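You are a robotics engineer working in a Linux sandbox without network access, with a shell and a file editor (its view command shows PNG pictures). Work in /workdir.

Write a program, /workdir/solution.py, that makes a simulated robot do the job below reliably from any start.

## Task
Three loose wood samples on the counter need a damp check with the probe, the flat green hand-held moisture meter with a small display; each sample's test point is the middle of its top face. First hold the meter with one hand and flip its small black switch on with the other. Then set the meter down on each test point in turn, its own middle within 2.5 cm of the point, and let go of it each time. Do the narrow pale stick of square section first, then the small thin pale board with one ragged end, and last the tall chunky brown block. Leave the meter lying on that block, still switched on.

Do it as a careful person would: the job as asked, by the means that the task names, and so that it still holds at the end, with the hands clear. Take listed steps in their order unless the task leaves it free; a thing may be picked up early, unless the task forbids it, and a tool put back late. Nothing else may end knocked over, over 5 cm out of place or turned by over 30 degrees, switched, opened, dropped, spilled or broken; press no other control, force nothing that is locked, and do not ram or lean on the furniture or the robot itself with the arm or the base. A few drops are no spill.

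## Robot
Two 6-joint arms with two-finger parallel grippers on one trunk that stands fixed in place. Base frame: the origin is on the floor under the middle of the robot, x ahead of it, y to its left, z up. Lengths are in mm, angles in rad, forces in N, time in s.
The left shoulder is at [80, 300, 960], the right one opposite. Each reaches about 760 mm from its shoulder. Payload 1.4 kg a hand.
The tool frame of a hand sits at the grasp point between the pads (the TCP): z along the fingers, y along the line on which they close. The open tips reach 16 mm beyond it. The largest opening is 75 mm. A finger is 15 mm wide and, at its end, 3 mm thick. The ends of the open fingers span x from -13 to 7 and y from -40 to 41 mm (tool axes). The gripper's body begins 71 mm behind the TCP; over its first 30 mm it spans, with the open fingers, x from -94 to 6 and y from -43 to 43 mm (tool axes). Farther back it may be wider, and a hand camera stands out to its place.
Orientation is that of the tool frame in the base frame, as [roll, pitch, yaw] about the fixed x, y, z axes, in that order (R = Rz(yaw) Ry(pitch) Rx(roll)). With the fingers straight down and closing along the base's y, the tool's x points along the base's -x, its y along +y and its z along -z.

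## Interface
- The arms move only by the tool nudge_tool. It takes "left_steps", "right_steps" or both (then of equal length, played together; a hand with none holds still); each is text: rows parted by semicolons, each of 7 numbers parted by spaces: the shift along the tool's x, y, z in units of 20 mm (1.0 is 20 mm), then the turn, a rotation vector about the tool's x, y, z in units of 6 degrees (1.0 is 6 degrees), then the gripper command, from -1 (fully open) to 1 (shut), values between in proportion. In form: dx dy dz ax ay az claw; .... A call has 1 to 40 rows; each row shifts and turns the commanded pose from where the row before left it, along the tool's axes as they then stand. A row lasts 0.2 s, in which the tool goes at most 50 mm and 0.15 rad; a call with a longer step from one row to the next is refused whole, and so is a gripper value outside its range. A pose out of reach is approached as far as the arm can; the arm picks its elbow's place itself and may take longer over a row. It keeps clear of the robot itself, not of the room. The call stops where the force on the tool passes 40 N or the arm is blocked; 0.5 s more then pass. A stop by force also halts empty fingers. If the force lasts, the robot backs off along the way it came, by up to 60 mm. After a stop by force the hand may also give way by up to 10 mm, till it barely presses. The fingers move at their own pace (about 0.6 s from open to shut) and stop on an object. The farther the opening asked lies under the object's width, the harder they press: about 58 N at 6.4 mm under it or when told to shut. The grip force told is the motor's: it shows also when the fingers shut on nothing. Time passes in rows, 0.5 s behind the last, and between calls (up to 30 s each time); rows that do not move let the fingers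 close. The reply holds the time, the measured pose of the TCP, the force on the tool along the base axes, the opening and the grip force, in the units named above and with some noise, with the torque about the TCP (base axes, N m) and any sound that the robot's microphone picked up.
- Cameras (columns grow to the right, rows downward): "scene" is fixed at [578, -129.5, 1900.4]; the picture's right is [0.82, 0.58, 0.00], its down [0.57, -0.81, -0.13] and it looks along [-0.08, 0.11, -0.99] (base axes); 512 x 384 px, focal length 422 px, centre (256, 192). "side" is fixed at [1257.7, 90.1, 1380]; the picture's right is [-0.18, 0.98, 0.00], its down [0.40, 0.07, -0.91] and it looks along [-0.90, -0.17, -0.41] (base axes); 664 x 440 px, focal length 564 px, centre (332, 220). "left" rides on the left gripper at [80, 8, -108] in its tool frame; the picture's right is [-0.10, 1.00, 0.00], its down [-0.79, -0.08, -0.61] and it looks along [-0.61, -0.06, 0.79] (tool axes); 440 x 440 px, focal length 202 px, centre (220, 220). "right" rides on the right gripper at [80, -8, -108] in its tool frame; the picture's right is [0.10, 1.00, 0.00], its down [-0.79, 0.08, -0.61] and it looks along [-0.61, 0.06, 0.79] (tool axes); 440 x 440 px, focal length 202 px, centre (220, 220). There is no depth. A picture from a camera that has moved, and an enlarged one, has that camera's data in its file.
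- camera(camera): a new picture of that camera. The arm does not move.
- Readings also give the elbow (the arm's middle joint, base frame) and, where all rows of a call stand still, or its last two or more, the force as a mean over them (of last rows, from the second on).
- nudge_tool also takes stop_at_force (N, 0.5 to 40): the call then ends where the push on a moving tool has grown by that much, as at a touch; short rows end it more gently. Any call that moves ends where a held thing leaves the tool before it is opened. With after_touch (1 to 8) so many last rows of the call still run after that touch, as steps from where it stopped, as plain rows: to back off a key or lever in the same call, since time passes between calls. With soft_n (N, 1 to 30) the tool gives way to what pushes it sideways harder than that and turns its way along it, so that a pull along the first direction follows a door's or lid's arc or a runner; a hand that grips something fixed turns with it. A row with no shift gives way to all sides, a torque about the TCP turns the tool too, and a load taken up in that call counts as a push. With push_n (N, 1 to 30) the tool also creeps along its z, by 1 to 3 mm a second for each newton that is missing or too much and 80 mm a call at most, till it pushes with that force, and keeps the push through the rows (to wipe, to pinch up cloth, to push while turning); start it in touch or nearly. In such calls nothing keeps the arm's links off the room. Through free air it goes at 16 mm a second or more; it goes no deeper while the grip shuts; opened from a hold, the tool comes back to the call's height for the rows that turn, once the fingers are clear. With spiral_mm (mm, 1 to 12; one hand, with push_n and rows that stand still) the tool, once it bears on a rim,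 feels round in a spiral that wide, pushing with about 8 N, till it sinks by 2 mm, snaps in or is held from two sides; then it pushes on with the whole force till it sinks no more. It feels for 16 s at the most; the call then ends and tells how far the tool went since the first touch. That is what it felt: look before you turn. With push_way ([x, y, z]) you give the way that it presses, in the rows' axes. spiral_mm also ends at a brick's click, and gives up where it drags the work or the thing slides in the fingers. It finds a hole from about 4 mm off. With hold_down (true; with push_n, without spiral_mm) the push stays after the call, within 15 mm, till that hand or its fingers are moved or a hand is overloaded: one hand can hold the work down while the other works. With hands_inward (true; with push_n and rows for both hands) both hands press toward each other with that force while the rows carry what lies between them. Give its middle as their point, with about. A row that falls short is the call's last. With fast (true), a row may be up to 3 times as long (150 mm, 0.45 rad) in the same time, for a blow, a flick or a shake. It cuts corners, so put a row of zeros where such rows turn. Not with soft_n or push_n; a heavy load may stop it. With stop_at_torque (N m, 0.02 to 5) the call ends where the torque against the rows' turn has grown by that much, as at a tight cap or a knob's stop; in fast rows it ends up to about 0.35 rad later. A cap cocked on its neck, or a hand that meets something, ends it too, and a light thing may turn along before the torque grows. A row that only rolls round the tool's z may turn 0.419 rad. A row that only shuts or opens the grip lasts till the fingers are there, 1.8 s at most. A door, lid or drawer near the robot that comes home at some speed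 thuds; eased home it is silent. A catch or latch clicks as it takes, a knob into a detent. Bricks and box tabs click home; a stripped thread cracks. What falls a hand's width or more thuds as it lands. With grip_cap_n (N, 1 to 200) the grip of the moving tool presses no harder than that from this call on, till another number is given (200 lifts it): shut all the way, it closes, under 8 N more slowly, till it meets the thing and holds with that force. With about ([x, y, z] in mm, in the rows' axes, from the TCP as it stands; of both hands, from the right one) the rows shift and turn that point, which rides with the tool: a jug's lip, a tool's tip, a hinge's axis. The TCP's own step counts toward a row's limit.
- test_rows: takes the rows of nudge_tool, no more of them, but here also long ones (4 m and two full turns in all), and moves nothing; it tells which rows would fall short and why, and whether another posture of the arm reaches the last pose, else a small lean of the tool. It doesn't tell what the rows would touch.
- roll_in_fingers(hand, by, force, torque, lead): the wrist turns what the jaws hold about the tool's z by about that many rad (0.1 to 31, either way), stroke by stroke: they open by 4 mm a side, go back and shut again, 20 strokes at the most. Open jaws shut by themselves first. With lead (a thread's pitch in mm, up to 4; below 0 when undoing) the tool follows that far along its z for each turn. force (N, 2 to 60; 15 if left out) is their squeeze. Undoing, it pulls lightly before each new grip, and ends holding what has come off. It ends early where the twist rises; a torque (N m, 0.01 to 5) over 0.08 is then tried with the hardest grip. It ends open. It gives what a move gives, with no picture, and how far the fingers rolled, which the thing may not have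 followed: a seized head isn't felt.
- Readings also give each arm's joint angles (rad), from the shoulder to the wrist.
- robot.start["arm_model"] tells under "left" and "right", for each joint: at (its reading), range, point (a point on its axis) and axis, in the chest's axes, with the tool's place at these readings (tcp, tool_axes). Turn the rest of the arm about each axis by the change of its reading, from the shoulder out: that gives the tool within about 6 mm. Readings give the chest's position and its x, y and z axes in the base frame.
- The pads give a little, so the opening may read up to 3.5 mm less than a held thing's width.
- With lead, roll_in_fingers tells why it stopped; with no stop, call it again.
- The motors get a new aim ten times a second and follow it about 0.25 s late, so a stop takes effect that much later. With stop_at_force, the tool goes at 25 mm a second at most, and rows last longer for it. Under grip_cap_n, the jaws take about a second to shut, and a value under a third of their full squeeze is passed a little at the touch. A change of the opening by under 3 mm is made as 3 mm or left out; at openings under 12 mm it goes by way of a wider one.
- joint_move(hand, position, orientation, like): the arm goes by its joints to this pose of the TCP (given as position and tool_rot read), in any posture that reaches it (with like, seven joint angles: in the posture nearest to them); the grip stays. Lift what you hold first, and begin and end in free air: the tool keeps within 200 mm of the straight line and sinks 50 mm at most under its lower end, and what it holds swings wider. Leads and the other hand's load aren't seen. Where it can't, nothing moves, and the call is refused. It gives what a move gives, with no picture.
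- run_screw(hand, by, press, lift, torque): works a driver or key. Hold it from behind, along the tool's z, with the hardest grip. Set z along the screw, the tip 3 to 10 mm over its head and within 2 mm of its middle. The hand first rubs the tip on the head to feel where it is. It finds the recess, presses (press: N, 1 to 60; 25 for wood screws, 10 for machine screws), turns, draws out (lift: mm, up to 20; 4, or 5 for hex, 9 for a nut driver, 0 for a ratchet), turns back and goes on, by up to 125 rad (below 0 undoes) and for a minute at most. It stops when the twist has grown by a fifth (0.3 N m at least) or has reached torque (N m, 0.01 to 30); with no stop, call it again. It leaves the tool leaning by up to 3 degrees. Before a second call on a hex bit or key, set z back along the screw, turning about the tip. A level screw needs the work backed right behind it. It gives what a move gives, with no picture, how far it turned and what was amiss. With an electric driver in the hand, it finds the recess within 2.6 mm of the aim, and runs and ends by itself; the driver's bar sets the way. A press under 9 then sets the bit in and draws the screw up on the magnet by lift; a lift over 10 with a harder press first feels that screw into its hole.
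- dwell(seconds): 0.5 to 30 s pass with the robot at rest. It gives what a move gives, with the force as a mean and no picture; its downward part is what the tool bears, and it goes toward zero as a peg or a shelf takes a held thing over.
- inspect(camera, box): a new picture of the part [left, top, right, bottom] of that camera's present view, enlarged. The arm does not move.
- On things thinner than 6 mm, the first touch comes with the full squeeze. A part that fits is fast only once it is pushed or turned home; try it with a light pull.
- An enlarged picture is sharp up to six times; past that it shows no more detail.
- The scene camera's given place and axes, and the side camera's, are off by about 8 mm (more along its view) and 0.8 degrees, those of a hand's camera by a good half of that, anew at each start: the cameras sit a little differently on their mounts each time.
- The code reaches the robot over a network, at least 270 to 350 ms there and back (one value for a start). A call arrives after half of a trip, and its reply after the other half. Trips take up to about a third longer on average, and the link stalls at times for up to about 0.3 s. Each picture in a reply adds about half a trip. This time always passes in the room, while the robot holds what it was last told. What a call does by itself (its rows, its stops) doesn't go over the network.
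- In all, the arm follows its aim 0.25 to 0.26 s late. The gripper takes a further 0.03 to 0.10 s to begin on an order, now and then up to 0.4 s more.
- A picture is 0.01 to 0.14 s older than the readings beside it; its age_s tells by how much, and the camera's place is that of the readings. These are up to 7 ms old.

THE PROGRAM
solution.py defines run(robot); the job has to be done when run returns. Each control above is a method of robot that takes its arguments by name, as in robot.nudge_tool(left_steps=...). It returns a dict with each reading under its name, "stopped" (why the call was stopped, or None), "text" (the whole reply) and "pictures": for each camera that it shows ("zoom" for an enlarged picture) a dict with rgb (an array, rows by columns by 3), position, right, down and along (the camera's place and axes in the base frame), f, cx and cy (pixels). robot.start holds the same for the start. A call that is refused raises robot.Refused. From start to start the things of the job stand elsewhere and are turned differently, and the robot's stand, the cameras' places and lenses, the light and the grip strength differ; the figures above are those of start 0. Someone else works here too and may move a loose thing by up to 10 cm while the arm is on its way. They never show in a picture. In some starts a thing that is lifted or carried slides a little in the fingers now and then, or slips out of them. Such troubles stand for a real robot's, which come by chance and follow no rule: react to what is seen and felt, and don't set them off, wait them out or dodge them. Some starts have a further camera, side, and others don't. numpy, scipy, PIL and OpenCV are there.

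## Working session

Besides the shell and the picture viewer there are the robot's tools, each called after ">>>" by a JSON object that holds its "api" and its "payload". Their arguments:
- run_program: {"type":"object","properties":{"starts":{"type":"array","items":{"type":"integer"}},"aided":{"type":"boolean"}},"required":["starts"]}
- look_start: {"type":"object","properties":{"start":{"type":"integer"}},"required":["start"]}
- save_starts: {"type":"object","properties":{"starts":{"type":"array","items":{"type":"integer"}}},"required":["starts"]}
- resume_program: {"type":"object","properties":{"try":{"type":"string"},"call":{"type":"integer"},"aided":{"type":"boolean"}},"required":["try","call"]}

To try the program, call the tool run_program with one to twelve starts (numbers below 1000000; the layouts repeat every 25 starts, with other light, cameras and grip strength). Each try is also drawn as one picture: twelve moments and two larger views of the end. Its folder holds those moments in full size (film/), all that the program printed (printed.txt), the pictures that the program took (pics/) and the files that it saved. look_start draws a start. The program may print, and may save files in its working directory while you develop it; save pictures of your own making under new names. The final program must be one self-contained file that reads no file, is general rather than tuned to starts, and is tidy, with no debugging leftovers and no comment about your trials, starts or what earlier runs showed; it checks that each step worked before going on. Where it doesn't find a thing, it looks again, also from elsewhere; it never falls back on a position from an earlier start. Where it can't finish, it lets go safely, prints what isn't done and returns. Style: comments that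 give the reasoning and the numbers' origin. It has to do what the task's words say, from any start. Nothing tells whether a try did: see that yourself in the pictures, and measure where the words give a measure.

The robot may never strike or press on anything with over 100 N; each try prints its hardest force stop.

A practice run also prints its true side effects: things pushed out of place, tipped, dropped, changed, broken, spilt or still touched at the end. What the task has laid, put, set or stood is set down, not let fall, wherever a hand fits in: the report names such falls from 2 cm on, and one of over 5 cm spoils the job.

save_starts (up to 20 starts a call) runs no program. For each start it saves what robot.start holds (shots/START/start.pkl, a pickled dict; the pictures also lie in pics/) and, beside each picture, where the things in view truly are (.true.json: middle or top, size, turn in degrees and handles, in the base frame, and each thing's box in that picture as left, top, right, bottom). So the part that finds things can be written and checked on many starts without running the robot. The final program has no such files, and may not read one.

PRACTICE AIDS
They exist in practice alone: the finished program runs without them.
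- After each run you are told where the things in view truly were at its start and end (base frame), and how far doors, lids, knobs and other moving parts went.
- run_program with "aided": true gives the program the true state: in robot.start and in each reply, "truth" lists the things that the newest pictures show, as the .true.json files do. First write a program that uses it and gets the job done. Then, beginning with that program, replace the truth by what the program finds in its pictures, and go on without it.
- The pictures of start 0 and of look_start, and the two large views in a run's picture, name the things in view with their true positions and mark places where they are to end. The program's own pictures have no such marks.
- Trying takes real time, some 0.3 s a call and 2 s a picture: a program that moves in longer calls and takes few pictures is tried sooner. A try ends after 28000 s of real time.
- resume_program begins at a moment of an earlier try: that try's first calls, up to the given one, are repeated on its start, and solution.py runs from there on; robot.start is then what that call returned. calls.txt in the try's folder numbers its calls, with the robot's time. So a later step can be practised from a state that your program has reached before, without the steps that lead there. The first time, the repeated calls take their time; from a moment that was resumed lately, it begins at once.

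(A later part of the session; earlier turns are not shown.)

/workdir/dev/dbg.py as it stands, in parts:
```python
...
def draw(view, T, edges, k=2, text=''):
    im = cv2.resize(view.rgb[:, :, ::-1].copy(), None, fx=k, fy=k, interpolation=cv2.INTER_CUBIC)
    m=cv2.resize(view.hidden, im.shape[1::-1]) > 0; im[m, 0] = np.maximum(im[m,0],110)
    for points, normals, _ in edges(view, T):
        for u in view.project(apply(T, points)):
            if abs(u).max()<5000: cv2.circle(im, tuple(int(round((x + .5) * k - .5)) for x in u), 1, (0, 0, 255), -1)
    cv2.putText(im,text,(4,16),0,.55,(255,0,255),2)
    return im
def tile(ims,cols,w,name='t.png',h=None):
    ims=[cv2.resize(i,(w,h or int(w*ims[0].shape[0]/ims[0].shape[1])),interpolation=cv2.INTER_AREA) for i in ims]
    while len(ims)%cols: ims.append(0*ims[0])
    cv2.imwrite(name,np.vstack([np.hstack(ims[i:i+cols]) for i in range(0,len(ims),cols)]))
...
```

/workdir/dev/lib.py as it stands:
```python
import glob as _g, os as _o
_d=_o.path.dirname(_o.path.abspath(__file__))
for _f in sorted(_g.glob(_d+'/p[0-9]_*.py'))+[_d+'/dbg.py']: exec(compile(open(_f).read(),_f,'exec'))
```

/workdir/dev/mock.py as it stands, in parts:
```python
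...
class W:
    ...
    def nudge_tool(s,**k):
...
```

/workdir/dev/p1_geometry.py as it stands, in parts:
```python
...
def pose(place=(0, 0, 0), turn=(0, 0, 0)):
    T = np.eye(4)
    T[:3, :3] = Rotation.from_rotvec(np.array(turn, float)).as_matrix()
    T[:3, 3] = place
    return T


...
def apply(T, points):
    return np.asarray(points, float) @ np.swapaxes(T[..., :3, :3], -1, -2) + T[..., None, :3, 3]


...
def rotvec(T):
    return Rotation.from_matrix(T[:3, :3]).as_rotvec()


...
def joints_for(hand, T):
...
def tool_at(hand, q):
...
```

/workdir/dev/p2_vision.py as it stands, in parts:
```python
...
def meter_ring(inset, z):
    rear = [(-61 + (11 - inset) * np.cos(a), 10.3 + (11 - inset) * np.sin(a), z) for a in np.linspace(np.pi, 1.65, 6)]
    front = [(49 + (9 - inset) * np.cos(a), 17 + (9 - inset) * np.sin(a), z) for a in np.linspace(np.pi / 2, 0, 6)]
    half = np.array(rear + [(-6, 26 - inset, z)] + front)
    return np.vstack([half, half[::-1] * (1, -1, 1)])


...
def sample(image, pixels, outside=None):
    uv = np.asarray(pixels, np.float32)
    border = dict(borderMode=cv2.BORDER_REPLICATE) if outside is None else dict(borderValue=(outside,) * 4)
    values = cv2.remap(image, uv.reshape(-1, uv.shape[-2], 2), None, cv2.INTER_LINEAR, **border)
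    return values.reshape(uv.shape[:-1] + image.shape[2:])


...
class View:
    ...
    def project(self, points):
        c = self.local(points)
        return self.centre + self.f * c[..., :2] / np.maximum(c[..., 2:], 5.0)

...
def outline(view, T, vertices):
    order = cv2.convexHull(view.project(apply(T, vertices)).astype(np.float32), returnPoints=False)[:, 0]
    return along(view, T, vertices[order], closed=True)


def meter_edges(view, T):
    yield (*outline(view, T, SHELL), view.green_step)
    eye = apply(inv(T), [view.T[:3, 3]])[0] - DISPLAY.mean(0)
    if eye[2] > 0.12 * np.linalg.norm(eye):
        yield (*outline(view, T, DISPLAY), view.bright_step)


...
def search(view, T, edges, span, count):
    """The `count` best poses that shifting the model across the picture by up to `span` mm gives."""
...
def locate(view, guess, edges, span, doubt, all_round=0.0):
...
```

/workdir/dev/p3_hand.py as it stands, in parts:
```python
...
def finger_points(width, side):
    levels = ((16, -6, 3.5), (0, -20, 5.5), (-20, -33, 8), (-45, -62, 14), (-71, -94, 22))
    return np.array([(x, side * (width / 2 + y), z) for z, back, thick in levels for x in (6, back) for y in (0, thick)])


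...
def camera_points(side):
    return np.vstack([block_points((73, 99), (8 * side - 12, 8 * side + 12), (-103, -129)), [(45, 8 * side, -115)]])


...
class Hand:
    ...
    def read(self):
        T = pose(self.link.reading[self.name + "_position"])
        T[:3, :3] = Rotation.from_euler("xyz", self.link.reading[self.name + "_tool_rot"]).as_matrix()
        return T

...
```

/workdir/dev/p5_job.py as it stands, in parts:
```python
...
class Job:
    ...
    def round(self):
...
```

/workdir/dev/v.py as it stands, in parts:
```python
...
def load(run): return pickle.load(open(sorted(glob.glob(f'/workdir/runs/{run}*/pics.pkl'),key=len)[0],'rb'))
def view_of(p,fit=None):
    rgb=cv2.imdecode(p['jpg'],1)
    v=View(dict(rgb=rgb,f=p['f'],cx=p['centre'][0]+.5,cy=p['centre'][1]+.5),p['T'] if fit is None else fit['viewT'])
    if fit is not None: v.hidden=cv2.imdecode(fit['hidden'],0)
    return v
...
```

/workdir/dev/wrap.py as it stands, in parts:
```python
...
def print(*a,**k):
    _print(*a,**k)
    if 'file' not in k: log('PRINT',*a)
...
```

```bash
cd /workdir/dev; cat > t_blk2.py <<'E'
import sys,re
from lib import *
from scipy.spatial.distance import cdist
def dense(parts):
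    out=[]
    rng=np.random.default_rng(0)
    for P in parts:
        w=rng.dirichlet(np.ones(len(P))*0.15,1500); out.append(w@P); out.append(P)
    return np.vstack(out)
def parts(side,w): return dict(fing=dense([finger_points(w,1),finger_points(w,-1)]),body=dense([BODY_POINTS]),cam=dense([camera_points(side)]))
for d in ['014_start5','015_start10','015_start5','015_start11','014_start4']:
    L=open(f'/workdir/runs/{d}/log.txt').read().split('\n'); M=pickle.load(open(f'/workdir/runs/{d}/moves.pkl','rb'))
    ts=[(float(l.split()[0]),1) for l in L if '!!' in l and 'blocked' in l][:5]
    if not ts:
        t=float([l for l in L if 'FORCE' in l][-1].split()[0]); ts=[(t+0.01,0)]
    for t,b in ts:
        r=[m for m in M if m['t']<t-0.005 and m['hand']=='right'][-2:]; l=[m for m in M if m['t']<t-0.005 and m['hand']=='left'][-2:]
        nxt=lambda m,h: tool_at(h,joints_for(h,m[1]['aim'])[0]*(1+b)-b*joints_for(h,m[0]['aim'])[0])
        ra,la=nxt(r,'right'),nxt(l,'left'); rr,lr=r[1]['read'],l[1]['read']
        PR,PL=parts(-1,0),parts(1,50)
        s=''
        for nm,A,B in (('aim-aim',ra,la),('aim-read',ra,lr)):
            s+=' | '+nm+' '+' '.join('%s/%s %.0f'%(a[0],c[0],cdist(apply(A,PR[a]),apply(B,PL[c])).min()) for a in PR for c in PL if (a,c) in (('fing','fing'),('fing','body'),('body','fing'),('body','body'),('cam','body'),('body','cam'),('fing','cam')))
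        print(d,b,'lead %.0f'%np.linalg.norm((ra-rr)[:3,3]),(ra-rr)[:3,3].round(0),'tcp %.0f'%np.linalg.norm((ra-la)[:3,3]),s)
E
python3 t_blk2.py
```

```text
014_start5 1 lead 153 [  81. -123.  -40.] tcp 196  | aim-aim f/f 43 f/b 62 f/c 166 b/f 31 b/b 46 b/c 152 c/b 172 | aim-read f/f 42 f/b 54 f/c 97 b/f 32 b/b 33 b/c 90 c/b 167
014_start5 1 lead 137 [  78. -107.  -34.] tcp 157  | aim-aim f/f 39 f/b 51 f/c 137 b/f 30 b/b 32 b/c 127 c/b 161 | aim-read f/f 34 f/b 51 f/c 87 b/f 33 b/b 34 b/c 80 c/b 159
014_start5 1 lead 137 [  77. -107.  -37.] tcp 157  | aim-aim f/f 38 f/b 54 f/c 139 b/f 28 b/b 33 b/c 129 c/b 161 | aim-read f/f 34 f/b 52 f/c 87 b/f 33 b/b 34 b/c 80 c/b 158
014_start5 1 lead 125 [ 73. -96. -30.] tcp 135  | aim-aim f/f 33 f/b 46 f/c 124 b/f 26 b/b 34 b/c 113 c/b 154 | aim-read f/f 25 f/b 50 f/c 79 b/f 40 b/b 41 b/c 72 c/b 153
014_start5 1 lead 135 [  77. -104.  -39.] tcp 153  | aim-aim f/f 33 f/b 58 f/c 139 b/f 25 b/b 36 b/c 128 c/b 159 | aim-read f/f 31 f/b 56 f/c 84 b/f 37 b/b 38 b/c 75 c/b 157
015_start10 1 lead 100 [ 61. -78. -16.] tcp 137  | aim-aim f/f 13 f/b 55 f/c 126 b/f 5 b/b 33 b/c 111 c/b 129 | aim-read f/f 14 f/b 50 f/c 80 b/f 31 b/b 35 b/c 67 c/b 132
015_start10 1 lead 101 [ 61. -77. -22.] tcp 130  | aim-aim f/f 24 f/b 58 f/c 130 b/f 14 b/b 39 b/c 114 c/b 139 | aim-read f/f 18 f/b 55 f/c 87 b/f 36 b/b 37 b/c 75 c/b 139
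015_start10 1 lead 95 [ 60. -72. -16.] tcp 118  | aim-aim f/f 12 f/b 38 f/c 111 b/f 9 b/b 20 b/c 97 c/b 126 | aim-read f/f 9 f/b 45 f/c 76 b/f 31 b/b 34 b/c 66 c/b 130
015_start10 1 lead 94 [ 55. -70. -29.] tcp 120  | aim-aim f/f 16 f/b 55 f/c 123 b/f 7 b/b 35 b/c 107 c/b 133 | aim-read f/f 12 f/b 57 f/c 83 b/f 33 b/b 40 b/c 70 c/b 135
015_start5 0 lead 93 [ 63. -61. -31.] tcp 78  | aim-aim f/f 21 f/b 45 f/c 89 b/f 33 b/b 35 b/c 81 c/b 145 | aim-read f/f 6 f/b 47 f/c 69 b/f 46 b/b 48 b/c 64 c/b 138
015_start11 0 lead 88 [ 56. -59. -33.] tcp 89  | aim-aim f/f 16 f/b 54 f/c 103 b/f 28 b/b 33 b/c 88 c/b 138 | aim-read f/f 6 f/b 54 f/c 74 b/f 41 b/b 43 b/c 61 c/b 136
014_start4 0 lead 89 [ 62. -58. -25.] tcp 73  | aim-aim f/f 15 f/b 45 f/c 88 b/f 38 b/b 39 b/c 77 c/b 136 | aim-read f/f 2 f/b 45 f/c 70 b/f 51 b/b 52 b/c 64 c/b 134
```

```bash
cd /workdir/dev; for d in ../runs/014_start5 ../runs/015_start{10,5,11,14,16,1,12,13,15} ../runs/014_start{4,7,9}; do echo $d $(grep -B60 -m1 " press" $d/log.txt | grep held | tail -1 | cut -c8-70) $(grep FORCE $d/log.txt | tail -1 | sed 's/.*FORCE/F/' | cut -c1-5); done; grep -E "held|press" ../runs/015_start10/log.txt | cut -c1-120; cat lib.py dbg.py | head -60
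```

```text
../runs/014_start5 held left [ 20.5 0.3 20. 0.1 145.3 -0.3] skew [-1.7 1 F 18
../runs/015_start10 held left [ 3.7 -0.1 21.6 0.4 159.8 -0.8] skew [-0.1 2 F 12
../runs/015_start5 held left [ 18.8 0.2 18.1 0.1 145.3 1.4] skew [-2. 1 F 12
../runs/015_start11 held left [ 5.2 -0. 21.3 -0.2 155.5 0.2] skew [-3.1 2 F 12
../runs/015_start14 held left [ 20.6 0.1 20. 0.3 149.7 0.1] skew [ 1.2 2 F 12
../runs/015_start16 held left [ 20.4 0.2 23.1 1.2 155. -0.4] skew [ 0. -0 F 8 p
../runs/015_start1 held left [ 5.8 0.7 39.9 0.7 154.6 -0. ] skew [-1.6 2 F 6 p
../runs/015_start12 held left [ 20.6 0.1 18.7 1.1 149.8 -0.1] skew [-1.4 0 F 6 p
../runs/015_start13 held left [ 3.9 0.2 17.4 0.2 145.2 -0.1] skew [-2.8 2 F 6 p
../runs/015_start15 held left [ 6.3 -0.1 19.9 -1.4 149.2 0.6] skew [-0.7 -1 F 10
../runs/014_start4 held left [ 17.2 0.1 18.3 -0.2 150.8 0.4] skew [-1.1 3 F 12
../runs/014_start7 held left [ 7.5 0.6 18.7 -0.4 156.4 0.5] skew [-0.7 -1 F 10
../runs/014_start9 held left [ 4.7 0.2 20.9 0.2 150. 0.9] skew [-3.8 3 F 10
  42.0   held left [ 19.1  -0.   18.3   0.1 155.1  -0.7] skew [ 0.   1.6 -3.6] shift [13.1  8.1 -0.9] w 53.1
 110.3    !! {} stopped in row 1 (left hand): the held thing left the tool; the commanded pose is now the measured one
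 110.3 PRINT Setback: the arm was stopped: stopped in row 1 (left hand): the held thing left the tool; the commanded pos
 149.3   held left [ 21.   -0.1  18.3   1.2 154.8  -0.4] skew [-0.6  1.3 -3.6] shift [11.7  7.2  0. ] w 53.1
 239.5   held left [ 19.8  -0.2  18.3  -0.7 155.1  -0.3] skew [-0.2  1.5 -3.7] shift [12.9  9.  -0.3] w 53.1
 396.6   held left [ 19.8  -0.2  19.6  -0.6 155.4  -0.2] skew [-0.2  1.4 -3.9] shift [12.1  6.4 -0.1] w 52.8
 552.6    !! {} stopped in row 7 (left hand): the held thing left the tool; the commanded pose is now the measured one
 552.6 PRINT Setback: the arm was stopped: stopped in row 7 (left hand): the held thing left the tool; the commanded pos
 589.7   held left [  3.7  -0.1  21.6   0.4 159.8  -0.8] skew [-0.1  2.1 -3.7] shift [12.9  5.2 -0.7] w 52.8
 650.9 press left right
 743.1   held left [  4.3  -0.1  19.9  -0.3 160.   -0.7] skew [-0.4  2.1 -3.8] shift [13.3  6.5 -0.2] w 52.8
 775.6 press left right
 838.6 press left right
 901.8 press left right
 991.4   held left [  5.1  -0.1  20.1  -0.2 159.6  -1.1] skew [-0.   1.  -3.8] shift [14.1  6.6 -0. ] w 52.8
1056.8   held left [  5.6   0.3  21.3  -0.5 155.2  -1.8] skew [-0.7  0.8 -3.4] shift [10.4  1.7  1.2] w 52.8
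1128.9   held right [ 21.    0.   20.1   0.3 145.3   0.2] skew [-1.5 -1.1 -4.6] shift [10.6 12.9  1.6] w 52.8
import glob as _g, os as _o
_d=_o.path.dirname(_o.path.abspath(__file__))
for _f in sorted(_g.glob(_d+'/p[0-9]_*.py'))+[_d+'/dbg.py']: exec(compile(open(_f).read(),_f,'exec'))
import pickle, glob, time
def draw(view, T, edges, k=2, text=''):
    im = cv2.resize(view.rgb[:, :, ::-1].copy(), None, fx=k, fy=k, interpolation=cv2.INTER_CUBIC)
    m=cv2.resize(view.hidden, im.shape[1::-1]) > 0; im[m, 0] = np.maximum(im[m,0],110)
    for points, normals, _ in edges(view, T):
        for u in view.project(apply(T, points)):
            if abs(u).max()<5000: cv2.circle(im, tuple(int(round((x + .5) * k - .5)) for x in u), 1, (0, 0, 255), -1)
    cv2.putText(im,text,(4,16),0,.55,(255,0,255),2)
    return im
def tile(ims,cols,w,name='t.png',h=None):
    ims=[cv2.resize(i,(w,h or int(w*ims[0].shape[0]/ims[0].shape[1])),interpolation=cv2.INTER_AREA) for i in ims]
    while len(ims)%cols: ims.append(0*ims[0])
    cv2.imwrite(name,np.vstack([np.hstack(ims[i:i+cols]) for i in range(0,len(ims),cols)]))
TRUE={'stick':'pale offcut','board':'rough trim block','block':'oak block','meter':'moisture meter'}
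def true_pose(tr,name):
    t=[t for t in tr if t['name']==TRUE[name]]
    if not t: return None
    t=t[0]
    if name=='meter': return flat(*t['centre'][:2], t['centre'][2] - 12, (t['yaw'] + 90) * DEG)
    return flat(*t['centre'][:2],t['foot_top_z'][1],t['yaw']*DEG)
def six(D): return np.r_[D[:3,3],rotvec(D)/DEG].round(1)
np.set_printoptions(suppress=True,linewidth=200,precision=2)
def scatter(x,y,text='',n=260):
    im=np.full((n,n,3),255,np.uint8); x=np.asarray(x,float); y=np.asarray(y,float); sx=abs(x).max()*1.1+1e-9; sy=abs(y).max()*1.1+1e-9
    cv2.line(im,(0,n//2),(n,n//2),(200,200,200)); cv2.line(im,(n//2,0),(n//2,n),(200,200,200)); cv2.rectangle(im,(0,0),(n-1,n-1),(0,0,0))
    for a,b in zip(x,y): cv2.circle(im,(int(n/2*(1+a/sx)),int(n/2*(1-b/sy))),2,(200,0,0),-1)
    cv2.putText(im,f'{text} x{sx:.3g} y{sy:.3g}',(4,14),0,.45,(0,0,200),1); return im
```

```bash
cd /workdir/dev; cat > t_blk3.py <<'E'
import sys,re
from lib import *
for d in ['014_start5','015_start10']:
    L=open(f'/workdir/runs/{d}/log.txt').read().split('\n'); M=pickle.load(open(f'/workdir/runs/{d}/moves.pkl','rb'))
    ts=[float(l.split()[0]) for l in L if '!!' in l and 'blocked' in l][:9]
    for t in ts:
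        r=[m for m in M if m['t']<t-0.005 and m['hand']=='right'][-6:]
        s=''
        for a,b in zip(r,r[1:]):
            way=(b['aim']-a['aim'])[:3,3]; way/=np.linalg.norm(way)
            s+=' %3.0f:%4.1f(%.1f) F%2.0f'%(np.linalg.norm((b['aim']-b['read'])[:3,3]),(b['read']-a['read'])[:3,3]@way,np.linalg.norm((b['read']-a['read'])[:3,3]),np.linalg.norm(b['F']))
        nx=[m for m in M if m['t']>t-0.005 and m['hand']=='right'][0]
        print(d,s,'| dt %.1f'%(t-r[-1]['t']),'after',(nx['read']-r[-1]['read'])[:3,3].round(1))
E
python3 t_blk3.py; grep -n -i "block" ../runs/015_start10/calls.txt | head -5 | cut -c1-600
```

```text
014_start5   89: 1.1(1.3) F14 102: 0.9(1.0) F17 115: 0.8(0.9) F18 127: 1.0(1.2) F19 140: 1.1(1.2) F22 | dt 2.5 after [-2.   3.   3.9]
014_start5   73: 1.1(1.1) F11  85: 1.2(1.2) F14  98: 0.9(0.9) F14 111: 1.0(1.2) F16 123: 1.3(1.6) F19 | dt 2.5 after [-2.2  2.9  3.9]
014_start5   72: 0.7(0.8) F13  85: 1.1(1.1) F14  98: 0.8(0.8) F15 111: 1.1(1.1) F17 123: 1.2(1.2) F18 | dt 2.6 after [-1.9  3.5  4.9]
014_start5   60: 1.1(1.3) F 9  73: 0.9(1.0) F12  86: 1.1(1.3) F12  98: 1.2(1.3) F14 111: 1.0(1.3) F18 | dt 2.5 after [-2.7  4.7  5.7]
014_start5   70: 1.0(1.0) F12  84: 0.8(0.8) F13  96: 1.1(1.2) F15 109: 1.1(1.2) F17 121: 1.2(1.2) F20 | dt 2.5 after [-3.5  5.   5.1]
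014_start5   59: 1.1(1.1) F10  72: 0.9(1.0) F10  85: 1.1(1.1) F13  98: 1.1(1.1) F14 111: 1.3(1.3) F16 | dt 2.5 after [-2.2  4.   5.4]
014_start5   69: 1.3(1.4) F11  82: 0.9(0.9) F13  95: 0.9(0.9) F15 108: 1.3(1.5) F16 120: 1.1(1.2) F18 | dt 2.6 after [-1.6  3.1  4.8]
014_start5   70: 1.1(1.1) F12  84: 0.7(1.1) F13  97: 1.0(1.1) F15 109: 1.2(1.2) F17 122: 0.9(1.1) F18 | dt 2.6 after [-1.9  3.6  4.8]
014_start5   71: 0.9(0.9) F12  84: 0.9(0.9) F13  97: 1.4(1.4) F15 109: 1.1(1.1) F16 122: 1.0(1.1) F19 | dt 2.5 after [-1.6  2.9  3.9]
015_start10   31: 2.0(2.3) F 5  45: 0.9(1.1) F 7  58: 1.1(1.2) F 9  72: 1.0(1.1) F11  86: 1.1(1.2) F12 | dt 2.7 after [-1.6  2.3  4.2]
015_start10   31: 2.4(2.5) F 5  45: 1.2(1.3) F 7  59: 1.1(1.2) F 9  72: 1.3(1.3) F10  86: 0.7(0.8) F13 | dt 2.7 after [-2.2  2.9  4.4]
015_start10   25: 1.1(1.2) F 4  39: 1.0(1.1) F 6  53: 1.0(1.1) F 7  66: 2.1(2.8) F10  80: 1.0(1.0) F11 | dt 2.6 after [-0.5  1.8  6.3]
015_start10   25: 1.2(1.3) F 5  38: 1.3(1.3) F 6  52: 1.1(1.1) F 8  66: 0.9(0.9) F10  79: 1.2(1.3) F12 | dt 2.7 after [-2.4  3.2  4.8]
```

```bash
cd /workdir/runs/015_start10; awk '$0 ~ / 6(5[0-9]|6[0-9])\./' calls.txt | cut -c1-420 | tail -12; cat /workdir/solution.py | head -30
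```

```text
385 654.7 s nudge_tool
386 655.0 s inspect
387 656.8 s nudge_tool
388 657.1 s inspect
389 659.0 s nudge_tool
390 659.4 s inspect
391 661.1 s nudge_tool
392 661.5 s inspect
393 663.2 s nudge_tool
394 663.6 s inspect
395 665.9 s nudge_tool
396 669.0 s nudge_tool
import cv2
def run(robot):
    s=robot.start
    print({k:v for k,v in s.items() if k.startswith('right')})
    for cam in ('scene','side'):
        try: cv2.imwrite('x_'+cam+'.png',robot.camera(camera=cam)['pictures'][cam]['rgb'][:,:,::-1])
        except Exception as e: print(e)
    r=robot.dwell(seconds=1); print(r['text'][:900])
```

```bash
cd /workdir/dev; cat > mk_probe.py <<'E'
from lib import *
M=pickle.load(open('/workdir/runs/015_start10/moves.pkl','rb'))
A={h:[m['aim'] for m in M if m['hand']==h and m['t']<663.3][-2:] for h in HANDS}
src=''.join(open(f).read() for f in sorted(glob.glob('p[1-4]_*.py')))
src+='\nA=%r\n'%{h:[a.tolist() for a in v] for h,v in A.items()}
src+='''
def run(robot):
    q={h:[joints_for(h,np.array(a))[0] for a in A[h]] for h in HANDS}
    def rows(h,ks):
        aims=[tool_at(h,q[h][1]+(q[h][1]-q[h][0])*k) for k in ks]
        steps=[inv(a)@b for a,b in zip(aims,aims[1:])]
        return ";".join(" ".join("%.4f" % v for v in (*T[:3, 3] / 20, *rotvec(T) / (6 * DEG), 1)) for T in steps)
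    ks=np.arange(0,6.1,0.5)
    for hs in (HANDS,('right',),('left',)):
        r=robot.test_rows(**{h+'_steps':rows(h,ks) for h in hs}); print(hs,r['text'][:700])
    r=robot.nudge_tool(**{h+'_steps':rows(h,np.arange(0,3.01,0.25)) for h in HANDS}); print(r['text'][:900])
'''
open('../solution.py','w').write(src)
E
python3 mk_probe.py; ls /workdir/runs | tail -3
```

```text
015_start17
015_start5
016_start14
```

>>> {"api": "resume_program", "payload": {"try": "015_start10", "call": 394, "aided": true}}

```text
start 10: the program ran to its end; ended at 669 s after 4 calls; force stops 0; side effects: moisture meter is still touched; moisture meter switch is still touched; picture: runs/017_start10/film.png
truly, at the start (base frame, mm): moisture meter middle [518.0, 164.0, 912.0], turned -90.0 degrees; meter switch middle [473.0, 164.0, 929.0], turned to -0.0 degrees (shut 0.0, open 50.0); pale offcut middle [491.0, 320.0, 919.0], turned 53.0 degrees; rough trim block middle [405.0, 14.0, 909.0], turned -158.0 degrees; oak block middle [412.0, -138.0, 940.0], turned 84.0 degrees; left bar drawer middle [573.0, 331.0, 760.0], slid to 0.0 (shut 0.0, open 360.0); pen switch middle [630.0, 223.0, 924.0], turned to -0.0 degrees (shut 0.0, open 50.0); voltage pen middle [631.0, 168.0, 910.0], turned -90.0 degrees; middle bar drawer middle [573.0, -174.0, 760.0], slid to 0.0 (shut 0.0, open 360.0); nine volt battery middle [640.0, 43.0, 908.0], turned -90.0 degrees; battery flap middle [695.0, 150.0, 935.0], turned to -0.0 degrees (shut 0.0, open 110.0); right bar drawer middle [573.0, -680.0, 760.0], slid to 0.0 (shut 0.0, open 360.0); smoke detector middle [730.0, 150.0, 916.0], turned -90.0 degrees; pack release button middle [729.0, 365.0, 911.0], turned to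 -0.0 degrees (shut 0.0, open 18.0)
truly, at the end (base frame, mm): moisture meter middle [485.0, 171.0, 955.0], turned -115.0 degrees; meter switch middle [450.0, 187.0, 972.0], turned to 50.0 degrees (shut 0.0, open 50.0); pale offcut middle [491.0, 320.0, 919.0], turned 53.0 degrees; rough trim block middle [405.0, 14.0, 909.0], turned -158.0 degrees; oak block middle [412.0, -138.0, 940.0], turned 84.0 degrees; voltage pen middle [631.0, 168.0, 910.0], turned -90.0 degrees; pen switch middle [630.0, 223.0, 924.0], turned to -0.0 degrees (shut 0.0, open 50.0); nine volt battery middle [640.0, 43.0, 908.0], turned -90.0 degrees; battery flap middle [695.0, 150.0, 935.0], turned to -0.0 degrees (shut 0.0, open 110.0); smoke detector middle [730.0, 150.0, 916.0], turned -90.0 degrees; detector test button middle [752.0, 150.0, 936.0], slid to -0.0 (shut 0.0, open 3.0); left bar drawer middle [573.0, 331.0, 760.0], slid to 0.0 (shut 0.0, open 360.0); pack release button middle [729.0, 365.0, 911.0], turned to -0.0 degrees (shut 0.0, open 18.0); staple gun middle [657.0, -123.0, 912.0], turned -90.0 degrees; battery pack middle [785.0, 365.0, 928.0], turned -90.0 degrees; staple lever middle [721.0, -128.0, 912.0], turned to -0.0 degrees (shut 0.0, open 18.0)
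truly, parts that move: meter switch turns from 0 (shut) to 50 (open) degrees: -0 at the start, -0 to 50 on the way, 50 at the end; left bar drawer slides from 0 (shut) to 360 (open) mm: 0 at the start, 0 to 0 on the way, 0 at the end; pen switch turns from 0 (shut) to 50 (open) degrees: -0 at the start, -0 to -0 on the way, -0 at the end; middle bar drawer slides from 0 (shut) to 360 (open) mm: 0 at the start, 0 to 0 on the way, 0 at the end; battery flap turns from 0 (shut) to 110 (open) degrees: -0 at the start, -0 to -0 on the way, -0 at the end; right bar drawer slides from 0 (shut) to 360 (open) mm: 0 at the start, 0 to 0 on the way, 0 at the end; pack release button turns from 0 (shut) to 18 (open) degrees: -0 at the start, -0 to -0 on the way, -0 at the end; detector test button slides from 0 (shut) to 3 (open) mm: -0 at the start, -0 to -0 on the way, -0 at the end
('left', 'right') left hand would fall short: row 12 (row 12: joint 4 at its end (1 is at the shoulder); short by 5.0 mm and 0.017 rad; no clear posture reaches the last pose from here; it does with the tool turned by [0.227, -0.105, -0.052] rad about the base axes)
('right',) every row is in reach
('left',) left hand would fall short: row 12 (row 12: joint 4 at its end (1 is at the shoulder); short by 5.0 mm and 0.017 rad; no clear posture reaches the last pose from here; it does with the tool turned by [0.227, -0.105, -0.052] rad about the base axes)
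time_s: 668.7
left_position: [498.3, 166.5, 965.6]
left_tool_rot: [3.107, 0.413, 2.651]
left_ft_force: [-1.0, -0.1, -1.6]
left_moment: [-0.08, -0.15, -0.03]
left_gripper_width: 52.8
left_gripper_force: 51.0
left_joint angles: [0.297, 0.513, 0.0, 1.246, 0.969, 1.527, -0.178]
left_elbow: [203.0, 256.2, 1190.1]
right_position: [448.8, 186.9, 967.3]
right_tool_rot: [-1.772, 0.066, -0.647]
right_ft_force: [-2.9, -3.8, 0.9]
right_moment: [0.11, -0.03, 0.07]
right_gripper_width: 0.0
right_gripper_force: 39.4
right_joint angles: [0.977, 0.67, 0.0, 1.768, -0.668, 1.611, -1.494]
right_elbow: [162.8, -147.1, 1166.8]
left joints allow a turn about the tool's z of: [1.92, -2.269]
right joints allow a turn about the tool's z of: [3.491, -0.524]
chest position: [-0.1, 0.1, 959.8]
chest axes: [[1.0, -0.0001, 0.0], [0.0001, 1.0, 0.0], [0.0, 0.0, 1.0]]
heard: click
stops so far: 1
stopped in row 12 (right
```

```bash
cd /workdir/dev
python3 - <<'E'
import glob,numpy as np
R=[]
for L in glob.glob('/workdir/runs/015*/log.txt'):
    lines=open(L).read().split('\n'); ag={}
    for l in lines:
        w=l.split()
        if len(w)>5 and w[1]=='fit': ag[w[2]]=max(ag.get(w[2],0),float(w[5]))
        if len(w)>6 and w[1]=='ink' and w[6]!='None': R.append((w[3]=='scene',w[4]=='True',float(w[5]),float(w[6])>25,ag[w[2]]))
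R=np.array(R,float)
for sc in (0,1):
    for on in (0,1):
        r=R[(R[:,0]==sc)&(R[:,3]==on)]
        print('scene' if sc else 'hand','on' if on else 'off',len(r),'digits',r[:,1].mean().round(2),'lean pct',np.percentile(r[:,2],[0,2,10,50,90,98,100]).round(2),'agree',np.percentile(r[:,4],[0,2,10,50]).round(2))
r=R[(R[:,0]==0)&(R[:,3]==0)&(R[:,2]>-0.1)]; print(r)
r=R[(R[:,0]==0)&(R[:,3]==1)&(R[:,2]<0.3)]; print(len(r),r[:12])
E
```

```text
hand off 179 digits 0.01 lean pct [-1.03 -1.01 -0.96 -0.84 -0.53  0.31  0.63] agree [0.57 0.64 0.68 0.74]
hand on 161 digits 0.32 lean pct [-1.17 -0.5  -0.07  0.44  1.08  1.41  1.95] agree [0.43 0.57 0.64 0.75]
scene off 29 digits 0.0 lean pct [-0.86 -0.85 -0.83 -0.63 -0.29 -0.25 -0.23] agree [0.83 0.84 0.85 0.93]
scene on 1 digits 1.0 lean pct [0.86 0.86 0.86 0.86 0.86 0.86 0.86] agree [0.75 0.75 0.75 0.75]
[[ 0.    0.    0.02  0.    0.75]
 [ 0.    0.    0.12  0.    0.75]
 [ 0.    0.    0.03  0.    0.75]
 [ 0.    0.    0.51  0.    0.57]
 [ 0.    0.    0.31  0.    0.65]
 [ 0.    0.    0.39  0.    0.67]
 [ 0.    0.    0.63  0.    0.63]
 [ 0.    0.    0.29  0.    0.64]
 [ 0.    0.   -0.05  0.    0.7 ]
 [ 0.    0.    0.04  0.    0.71]
 [ 0.    0.    0.32  0.    0.73]]
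62 [[ 0.    0.   -0.03  1.    0.62]
 [ 0.    0.    0.24  1.    0.61]
 [ 0.    1.    0.08  1.    0.62]
 [ 0.    0.    0.09  1.    0.72]
 [ 0.    0.    0.1   1.    0.72]
 [ 0.    1.    0.27  1.    0.79]
 [ 0.    1.    0.24  1.    0.83]
 [ 0.    0.    0.22  1.    0.73]
 [ 0.    0.    0.26  1.    0.72]
 [ 0.    0.    0.17  1.    0.72]
 [ 0.    0.    0.    1.    0.66]
 [ 0.    0.   -1.17  1.    0.75]]
```

```bash
cd /workdir/dev; cat > t_first.py <<'E'
from v import *
import re
def firsts():
    out=[]
    for d in sorted(glob.glob('/workdir/runs/01[45]_start*')):
        run=d.split('/')[-1]; P=load(run)
        k=[i for i,p in enumerate(P) if p['fits'] and p['fits'][0]['kind']=='meter' and p['fits'][0]['span']==35]
        for i in k[:3]: out.append((run,i,P[i]))
    return out
if __name__=='__main__':
    F=firsts(); pickle.dump(F,open('firsts.pkl','wb'))
    ims=[]
    for run,i,p in F:
        f=max(p['fits'],key=lambda f:f['agree']); print(run,i,'%.2f'%f['agree'],six(inv(f['guess'])@f['T']))
        if f['agree']<0.6: ims.append(draw(view_of(p,f),f['T'],meter_edges,1,f"{run[4:]} {i} {f['agree']:.2f}"))
    tile(ims[:12],4,380,'t.png',380)
E
python3 t_first.py
```

```text
014_start1 23 0.77 [ 1.6  1.1 -7.   0.7  3.1  0.2]
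014_start13 126 0.75 [ -2.3  -1.  -11.1   0.5   2.2   1.2]
014_start3 70 0.51 [19.1  1.  -8.1 -1.1 -3.4  0.7]
014_start4 54 0.69 [-11.   -1.5  22.4   5.    1.2   0.3]
014_start5 23 0.84 [-5.2  0.9 20.4  2.8 -2.3  2. ]
014_start5 118 0.75 [-3.1 -0.2 -6.2 -1.8  0.8 -0.6]
014_start5 161 0.84 [ 1.9 -1.8 -1.9  0.2 -0.5  0.3]
014_start7 38 0.71 [ -2.7  -1.1 -12.5   0.6   5.1  -0.7]
014_start8 23 0.69 [-9.8  2.5  3.1  3.2  3.8 -1.8]
014_start9 23 0.87 [ 0.2 10.6 -0.8  1.3 -0.7  1.2]
015_start1 56 0.78 [ 2.3  1.5 -6.8  0.6  2.1  0.1]
015_start10 23 0.42 [-1.6  6.1 32.8 -1.2  2.7 -0.5]
015_start10 31 0.45 [-2.6  5.7 29.8 -1.2 -0.1  0. ]
015_start10 55 0.44 [-2.   6.1 31.1 -1.4 -0.3  0. ]
015_start11 56 0.82 [-4.3  3.9 17.3  4.1 -1.   1.4]
015_start12 23 0.71 [  8.2   4.1 -23.8  -2.1   1.4   0.9]
015_start13 49 0.69 [-3.1 -0.3 -9.5  1.2  2.2  0.8]
015_start14 23 0.54 [ 13.1 -21.5 -25.9   0.5  -0.5   1. ]
015_start14 30 0.69 [ 1.8  7.3 -8.  -5.2 -0.3  0.3]
015_start15 23 0.79 [ 5.3 -0.5 -4.1  0.  -1.4  1.7]
015_start16 49 0.42 [-4.6  5.7 26.9 -0.7 -1.3  0.3]
015_start16 57 0.45 [-6.1  5.7 18.4 -0.7 -1.3  0.2]
015_start16 65 0.71 [-15.5  -6.3  33.6   4.9  -1.    1.7]
015_start17 23 0.47 [-13.8   3.4  39.1  -1.6  -2.8   0.6]
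015_start17 31 0.48 [-13.7   3.5  38.9  -1.4  -2.9   0.6]
015_start17 39 0.45 [-4.   6.7 30.1 -1.5 -2.2  0.4]
015_start5 23 0.83 [-6.1  0.6 20.5  2.6 -2.5  2.1]
```

View /workdir/dev/t.png

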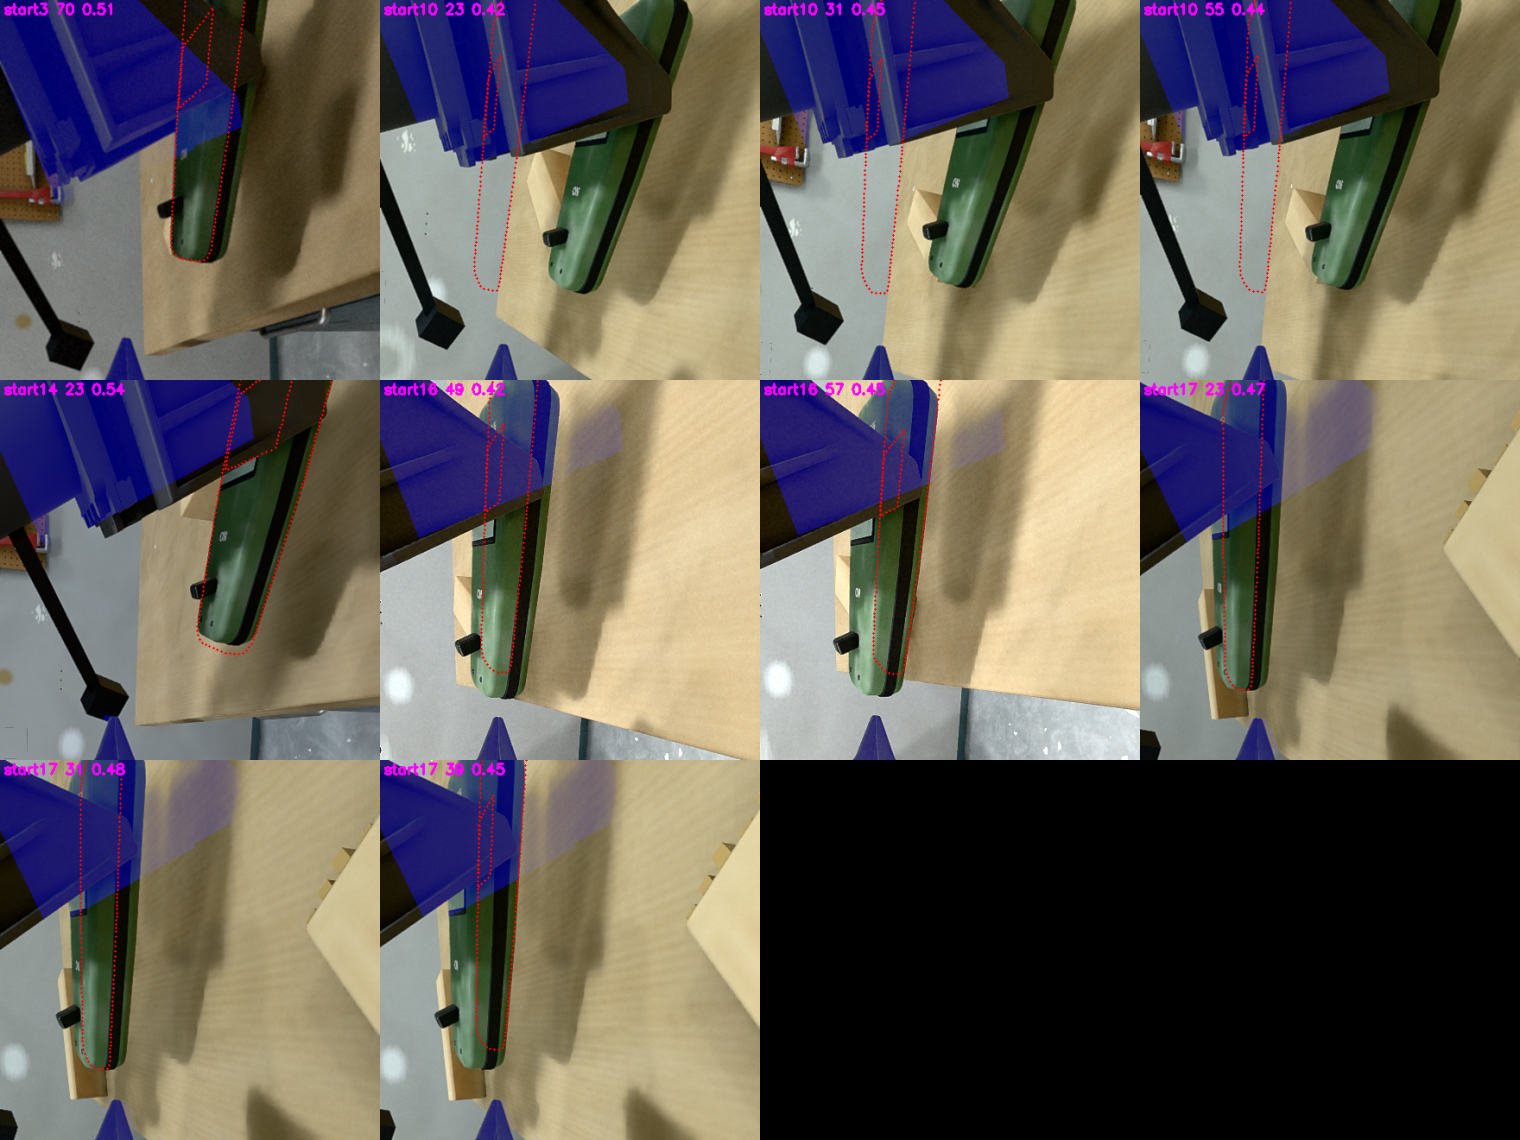

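```bash
cd /workdir/dev; cat > t_first2.py <<'E'
from v import *
F=pickle.load(open('firsts.pkl','rb'))
def held_of(run,i):
    import re
    L=open(f'/workdir/runs/{run}/log.txt').read().split('\n'); h=None
    for l in L:
        if ' held ' in l and 'skew' in l: h=(l.split()[2],np.array(re.search(r'\[(.*?)\]',l).group(1).split(),float))
        if f' fit {i} ' in l: break
    return h[0],pose(h[1][:3],h[1][3:]*DEG)
def gated(self, outer, inner):
    low, high = (np.clip(sample(self.green, px), -0.03, 0.10) for px in (outer, inner))
    return (high - np.maximum(low, -high / 3)) / 0.10
LOWER=np.vstack([meter_ring(0,7),meter_ring(0,3),meter_ring(1.5,0.7)])
def side_edges(grip,side,lower=True):
    finger=apply(grip,finger_points(52,side)+0)
    def edges(view,T):
        hull=cv2.convexHull(view.project(apply(T,finger)).astype(np.float32))
        parts=list(meter_edges(view,T))
        if lower:
            p,n=outline(view,T,np.vstack([SHELL,LOWER])); k=p[:,2]<7; parts.append((p[k],n[k],view.green_step))
        for points,normals,contrast in parts:
            free=np.array([cv2.pointPolygonTest(hull,tuple(px),True)<-3 for px in view.project(apply(T,points))],bool)
            yield points[free],normals[free],contrast
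    return edges
import sys
if 'g' in sys.argv[1]: View.green_step=gated
ims=[]
for run,i,p in F:
    f=p['fits'][0]; v=view_of(p,f); name,grip=held_of(run,i); s=1 if name=='left' else -1
    v.hidden[:]=0
    mount=View.__new__(View)
    e=side_edges(grip,-s,'l' in sys.argv[1])
    t=time.time()
    res=[locate(v,f['guess']@pose(turn=(r*DEG,q*DEG,0)),e,45,(20,20,20,.12,.12,.08)) for r in ((0,-9,9) if 'r' in sys.argv[1] else (0,)) for q in ((0,-8,8) if 'p' in sys.argv[1] else (0,))]
    T,a=max(res,key=lambda r:r[1])
    print(run,i,'%.2f -> %.2f'%(max(x['agree'] for x in p['fits']),a),six(inv(f['guess'])@T),'%.1fs'%(time.time()-t),np.array([r[1] for r in res]))
    if max(x['agree'] for x in p['fits'])<0.6: ims.append(draw(v,T,e,1,f"{run[4:]} {i} {a:.2f}"))
tile(ims[:12],4,380,'t.png',380)
E
OMP_NUM_THREADS=1 python3 t_first2.py glrp | cut -c1-170
```

```text
014_start1 23 0.77 -> 0.70 [ 14.3  32.2 -18.6   7.7   2.5   0.1] 1.5s [0.58 0.18 0.51 0.56 0.15 0.57 0.69 0.21 0.7 ]
014_start13 126 0.75 -> 0.69 [-2.3  6.6 -5.6 17.5  2.2  1.4] 1.5s [0.6  0.18 0.6  0.6  0.22 0.6  0.69 0.21 0.69]
014_start3 70 0.51 -> 0.74 [ 17.3  32.3 -20.5   3.9  -3.9  -0.4] 1.6s [0.74 0.73 0.72 0.56 0.56 0.22 0.72 0.73 0.63]
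014_start4 54 0.69 -> 0.61 [-13.6   7.9  21.2   2.4   0.2  -1.5] 1.6s [0.6  0.61 0.59 0.6  0.19 0.17 0.61 0.52 0.15]
014_start5 23 0.84 -> 0.77 [ 4.  40.5 10.5 10.8 -3.7 -0.2] 1.7s [0.76 0.75 0.16 0.59 0.59 0.17 0.77 0.76 0.15]
014_start5 118 0.75 -> 0.71 [  2.9  31.  -18.3   3.6   1.   -0.3] 1.7s [0.71 0.46 0.59 0.58 0.58 0.57 0.63 0.46 0.65]
014_start5 161 0.84 -> 0.76 [  8.   30.  -13.2   7.1  -2.1  -2.5] 1.6s [0.74 0.73 0.66 0.57 0.46 0.56 0.66 0.76 0.73]
014_start7 38 0.71 -> 0.76 [  7.2  25.  -23.9   7.2   3.4  -2.6] 1.6s [0.76 0.21 0.75 0.47 0.16 0.56 0.74 0.19 0.72]
014_start8 23 0.69 -> 0.77 [ 0.5 30.2 -6.   9.2  3.6 -1.2] 1.6s [0.64 0.2  0.62 0.46 0.15 0.61 0.77 0.17 0.76]
014_start9 23 0.87 -> 0.67 [ 1.  14.2  6.5 17.3 -2.1 -0.2] 1.6s [0.57 0.44 0.19 0.57 0.21 0.18 0.67 0.64 0.13]
015_start1 56 0.78 -> 0.73 [ 16.6  36.5 -19.5   8.1   1.3  -0.4] 1.6s [0.57 0.17 0.59 0.52 0.24 0.56 0.73 0.18 0.62]
015_start10 23 0.42 -> 0.59 [ -0.1   0.  -19.5  -2.3   6.   -3.1] 1.6s [0.59 0.17 0.59 0.18 0.14 0.44 0.38 0.18 0.58]
015_start10 31 0.45 -> 0.61 [  6.8  28.4 -32.6   7.2   7.7   0.7] 1.6s [0.6  0.16 0.59 0.53 0.13 0.44 0.44 0.18 0.61]
015_start10 55 0.44 -> 0.59 [  1.8   0.  -22.   -3.2   6.3  -2.2] 1.6s [0.58 0.16 0.59 0.54 0.16 0.57 0.47 0.19 0.58]
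015_start11 56 0.82 -> 0.67 [ 9.4 37.4  9.2 11.7 -3.  -1. ] 1.6s [0.59 0.59 0.19 0.59 0.59 0.16 0.65 0.67 0.23]
015_start12 23 0.71 -> 0.73 [ 15.3  33.8 -36.9   4.1   0.3  -0.1] 1.7s [0.73 0.2  0.54 0.57 0.16 0.57 0.7  0.7  0.68]
015_start13 49 0.69 -> 0.68 [-3.   7.  -4.2 17.6  2.5  1.7] 1.5s [0.54 0.23 0.58 0.53 0.21 0.55 0.67 0.48 0.68]
015_start14 23 0.54 -> 0.81 [  9.5  35.4 -54.3   1.1  -0.3   0.4] 1.8s [0.68 0.69 0.81 0.58 0.59 0.58 0.64 0.65 0.64]
015_start14 30 0.69 -> 0.70 [-1.1 22.8 -4.7 14.2 -1.1 -0.2] 1.7s [0.42 0.24 0.41 0.59 0.51 0.41 0.7  0.7  0.69]
015_start15 23 0.79 -> 0.67 [ 19.7  32.9 -14.5   7.6  -4.   -1.8] 1.5s [0.58 0.52 0.22 0.59 0.58 0.19 0.62 0.67 0.23]
015_start16 49 0.42 -> 0.73 [-8.1 32.9 26.1 12.3 -1.6  0.7] 1.7s [0.73 0.72 0.13 0.48 0.45 0.13 0.73 0.44 0.14]
015_start16 57 0.45 -> 0.74 [-8.8 34.6 26.5 12.6 -1.7  1.1] 1.7s [0.73 0.7  0.12 0.47 0.45 0.13 0.74 0.7  0.33]
015_start16 65 0.71 -> 0.73 [-9.2 34.7 26.2 12.3 -1.6  1. ] 1.8s [0.73 0.73 0.11 0.43 0.42 0.15 0.73 0.72 0.36]
015_start17 23 0.47 -> 0.62 [-15.8  10.5  42.8   3.   -3.5  -2.3] 1.7s [0.62 0.35 0.12 0.62 0.4  0.11 0.59 0.45 0.13]
015_start17 31 0.48 -> 0.61 [-15.7  10.9  42.4   3.   -3.6  -2.5] 1.8s [0.61 0.61 0.13 0.6  0.39 0.13 0.6  0.61 0.13]
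015_start17 39 0.45 -> 0.61 [-15.8   9.9  43.4   3.   -3.4  -2.4] 1.8s [0.61 0.61 0.12 0.6  0.39 0.11 0.61 0.45 0.13]
015_start5 23 0.83 -> 0.77 [ 3.6 40.8 10.5 10.5 -3.5  0.5] 1.6s [0.58 0.73 0.15 0.59 0.59 0.16 0.77 0.74 0.15]
```

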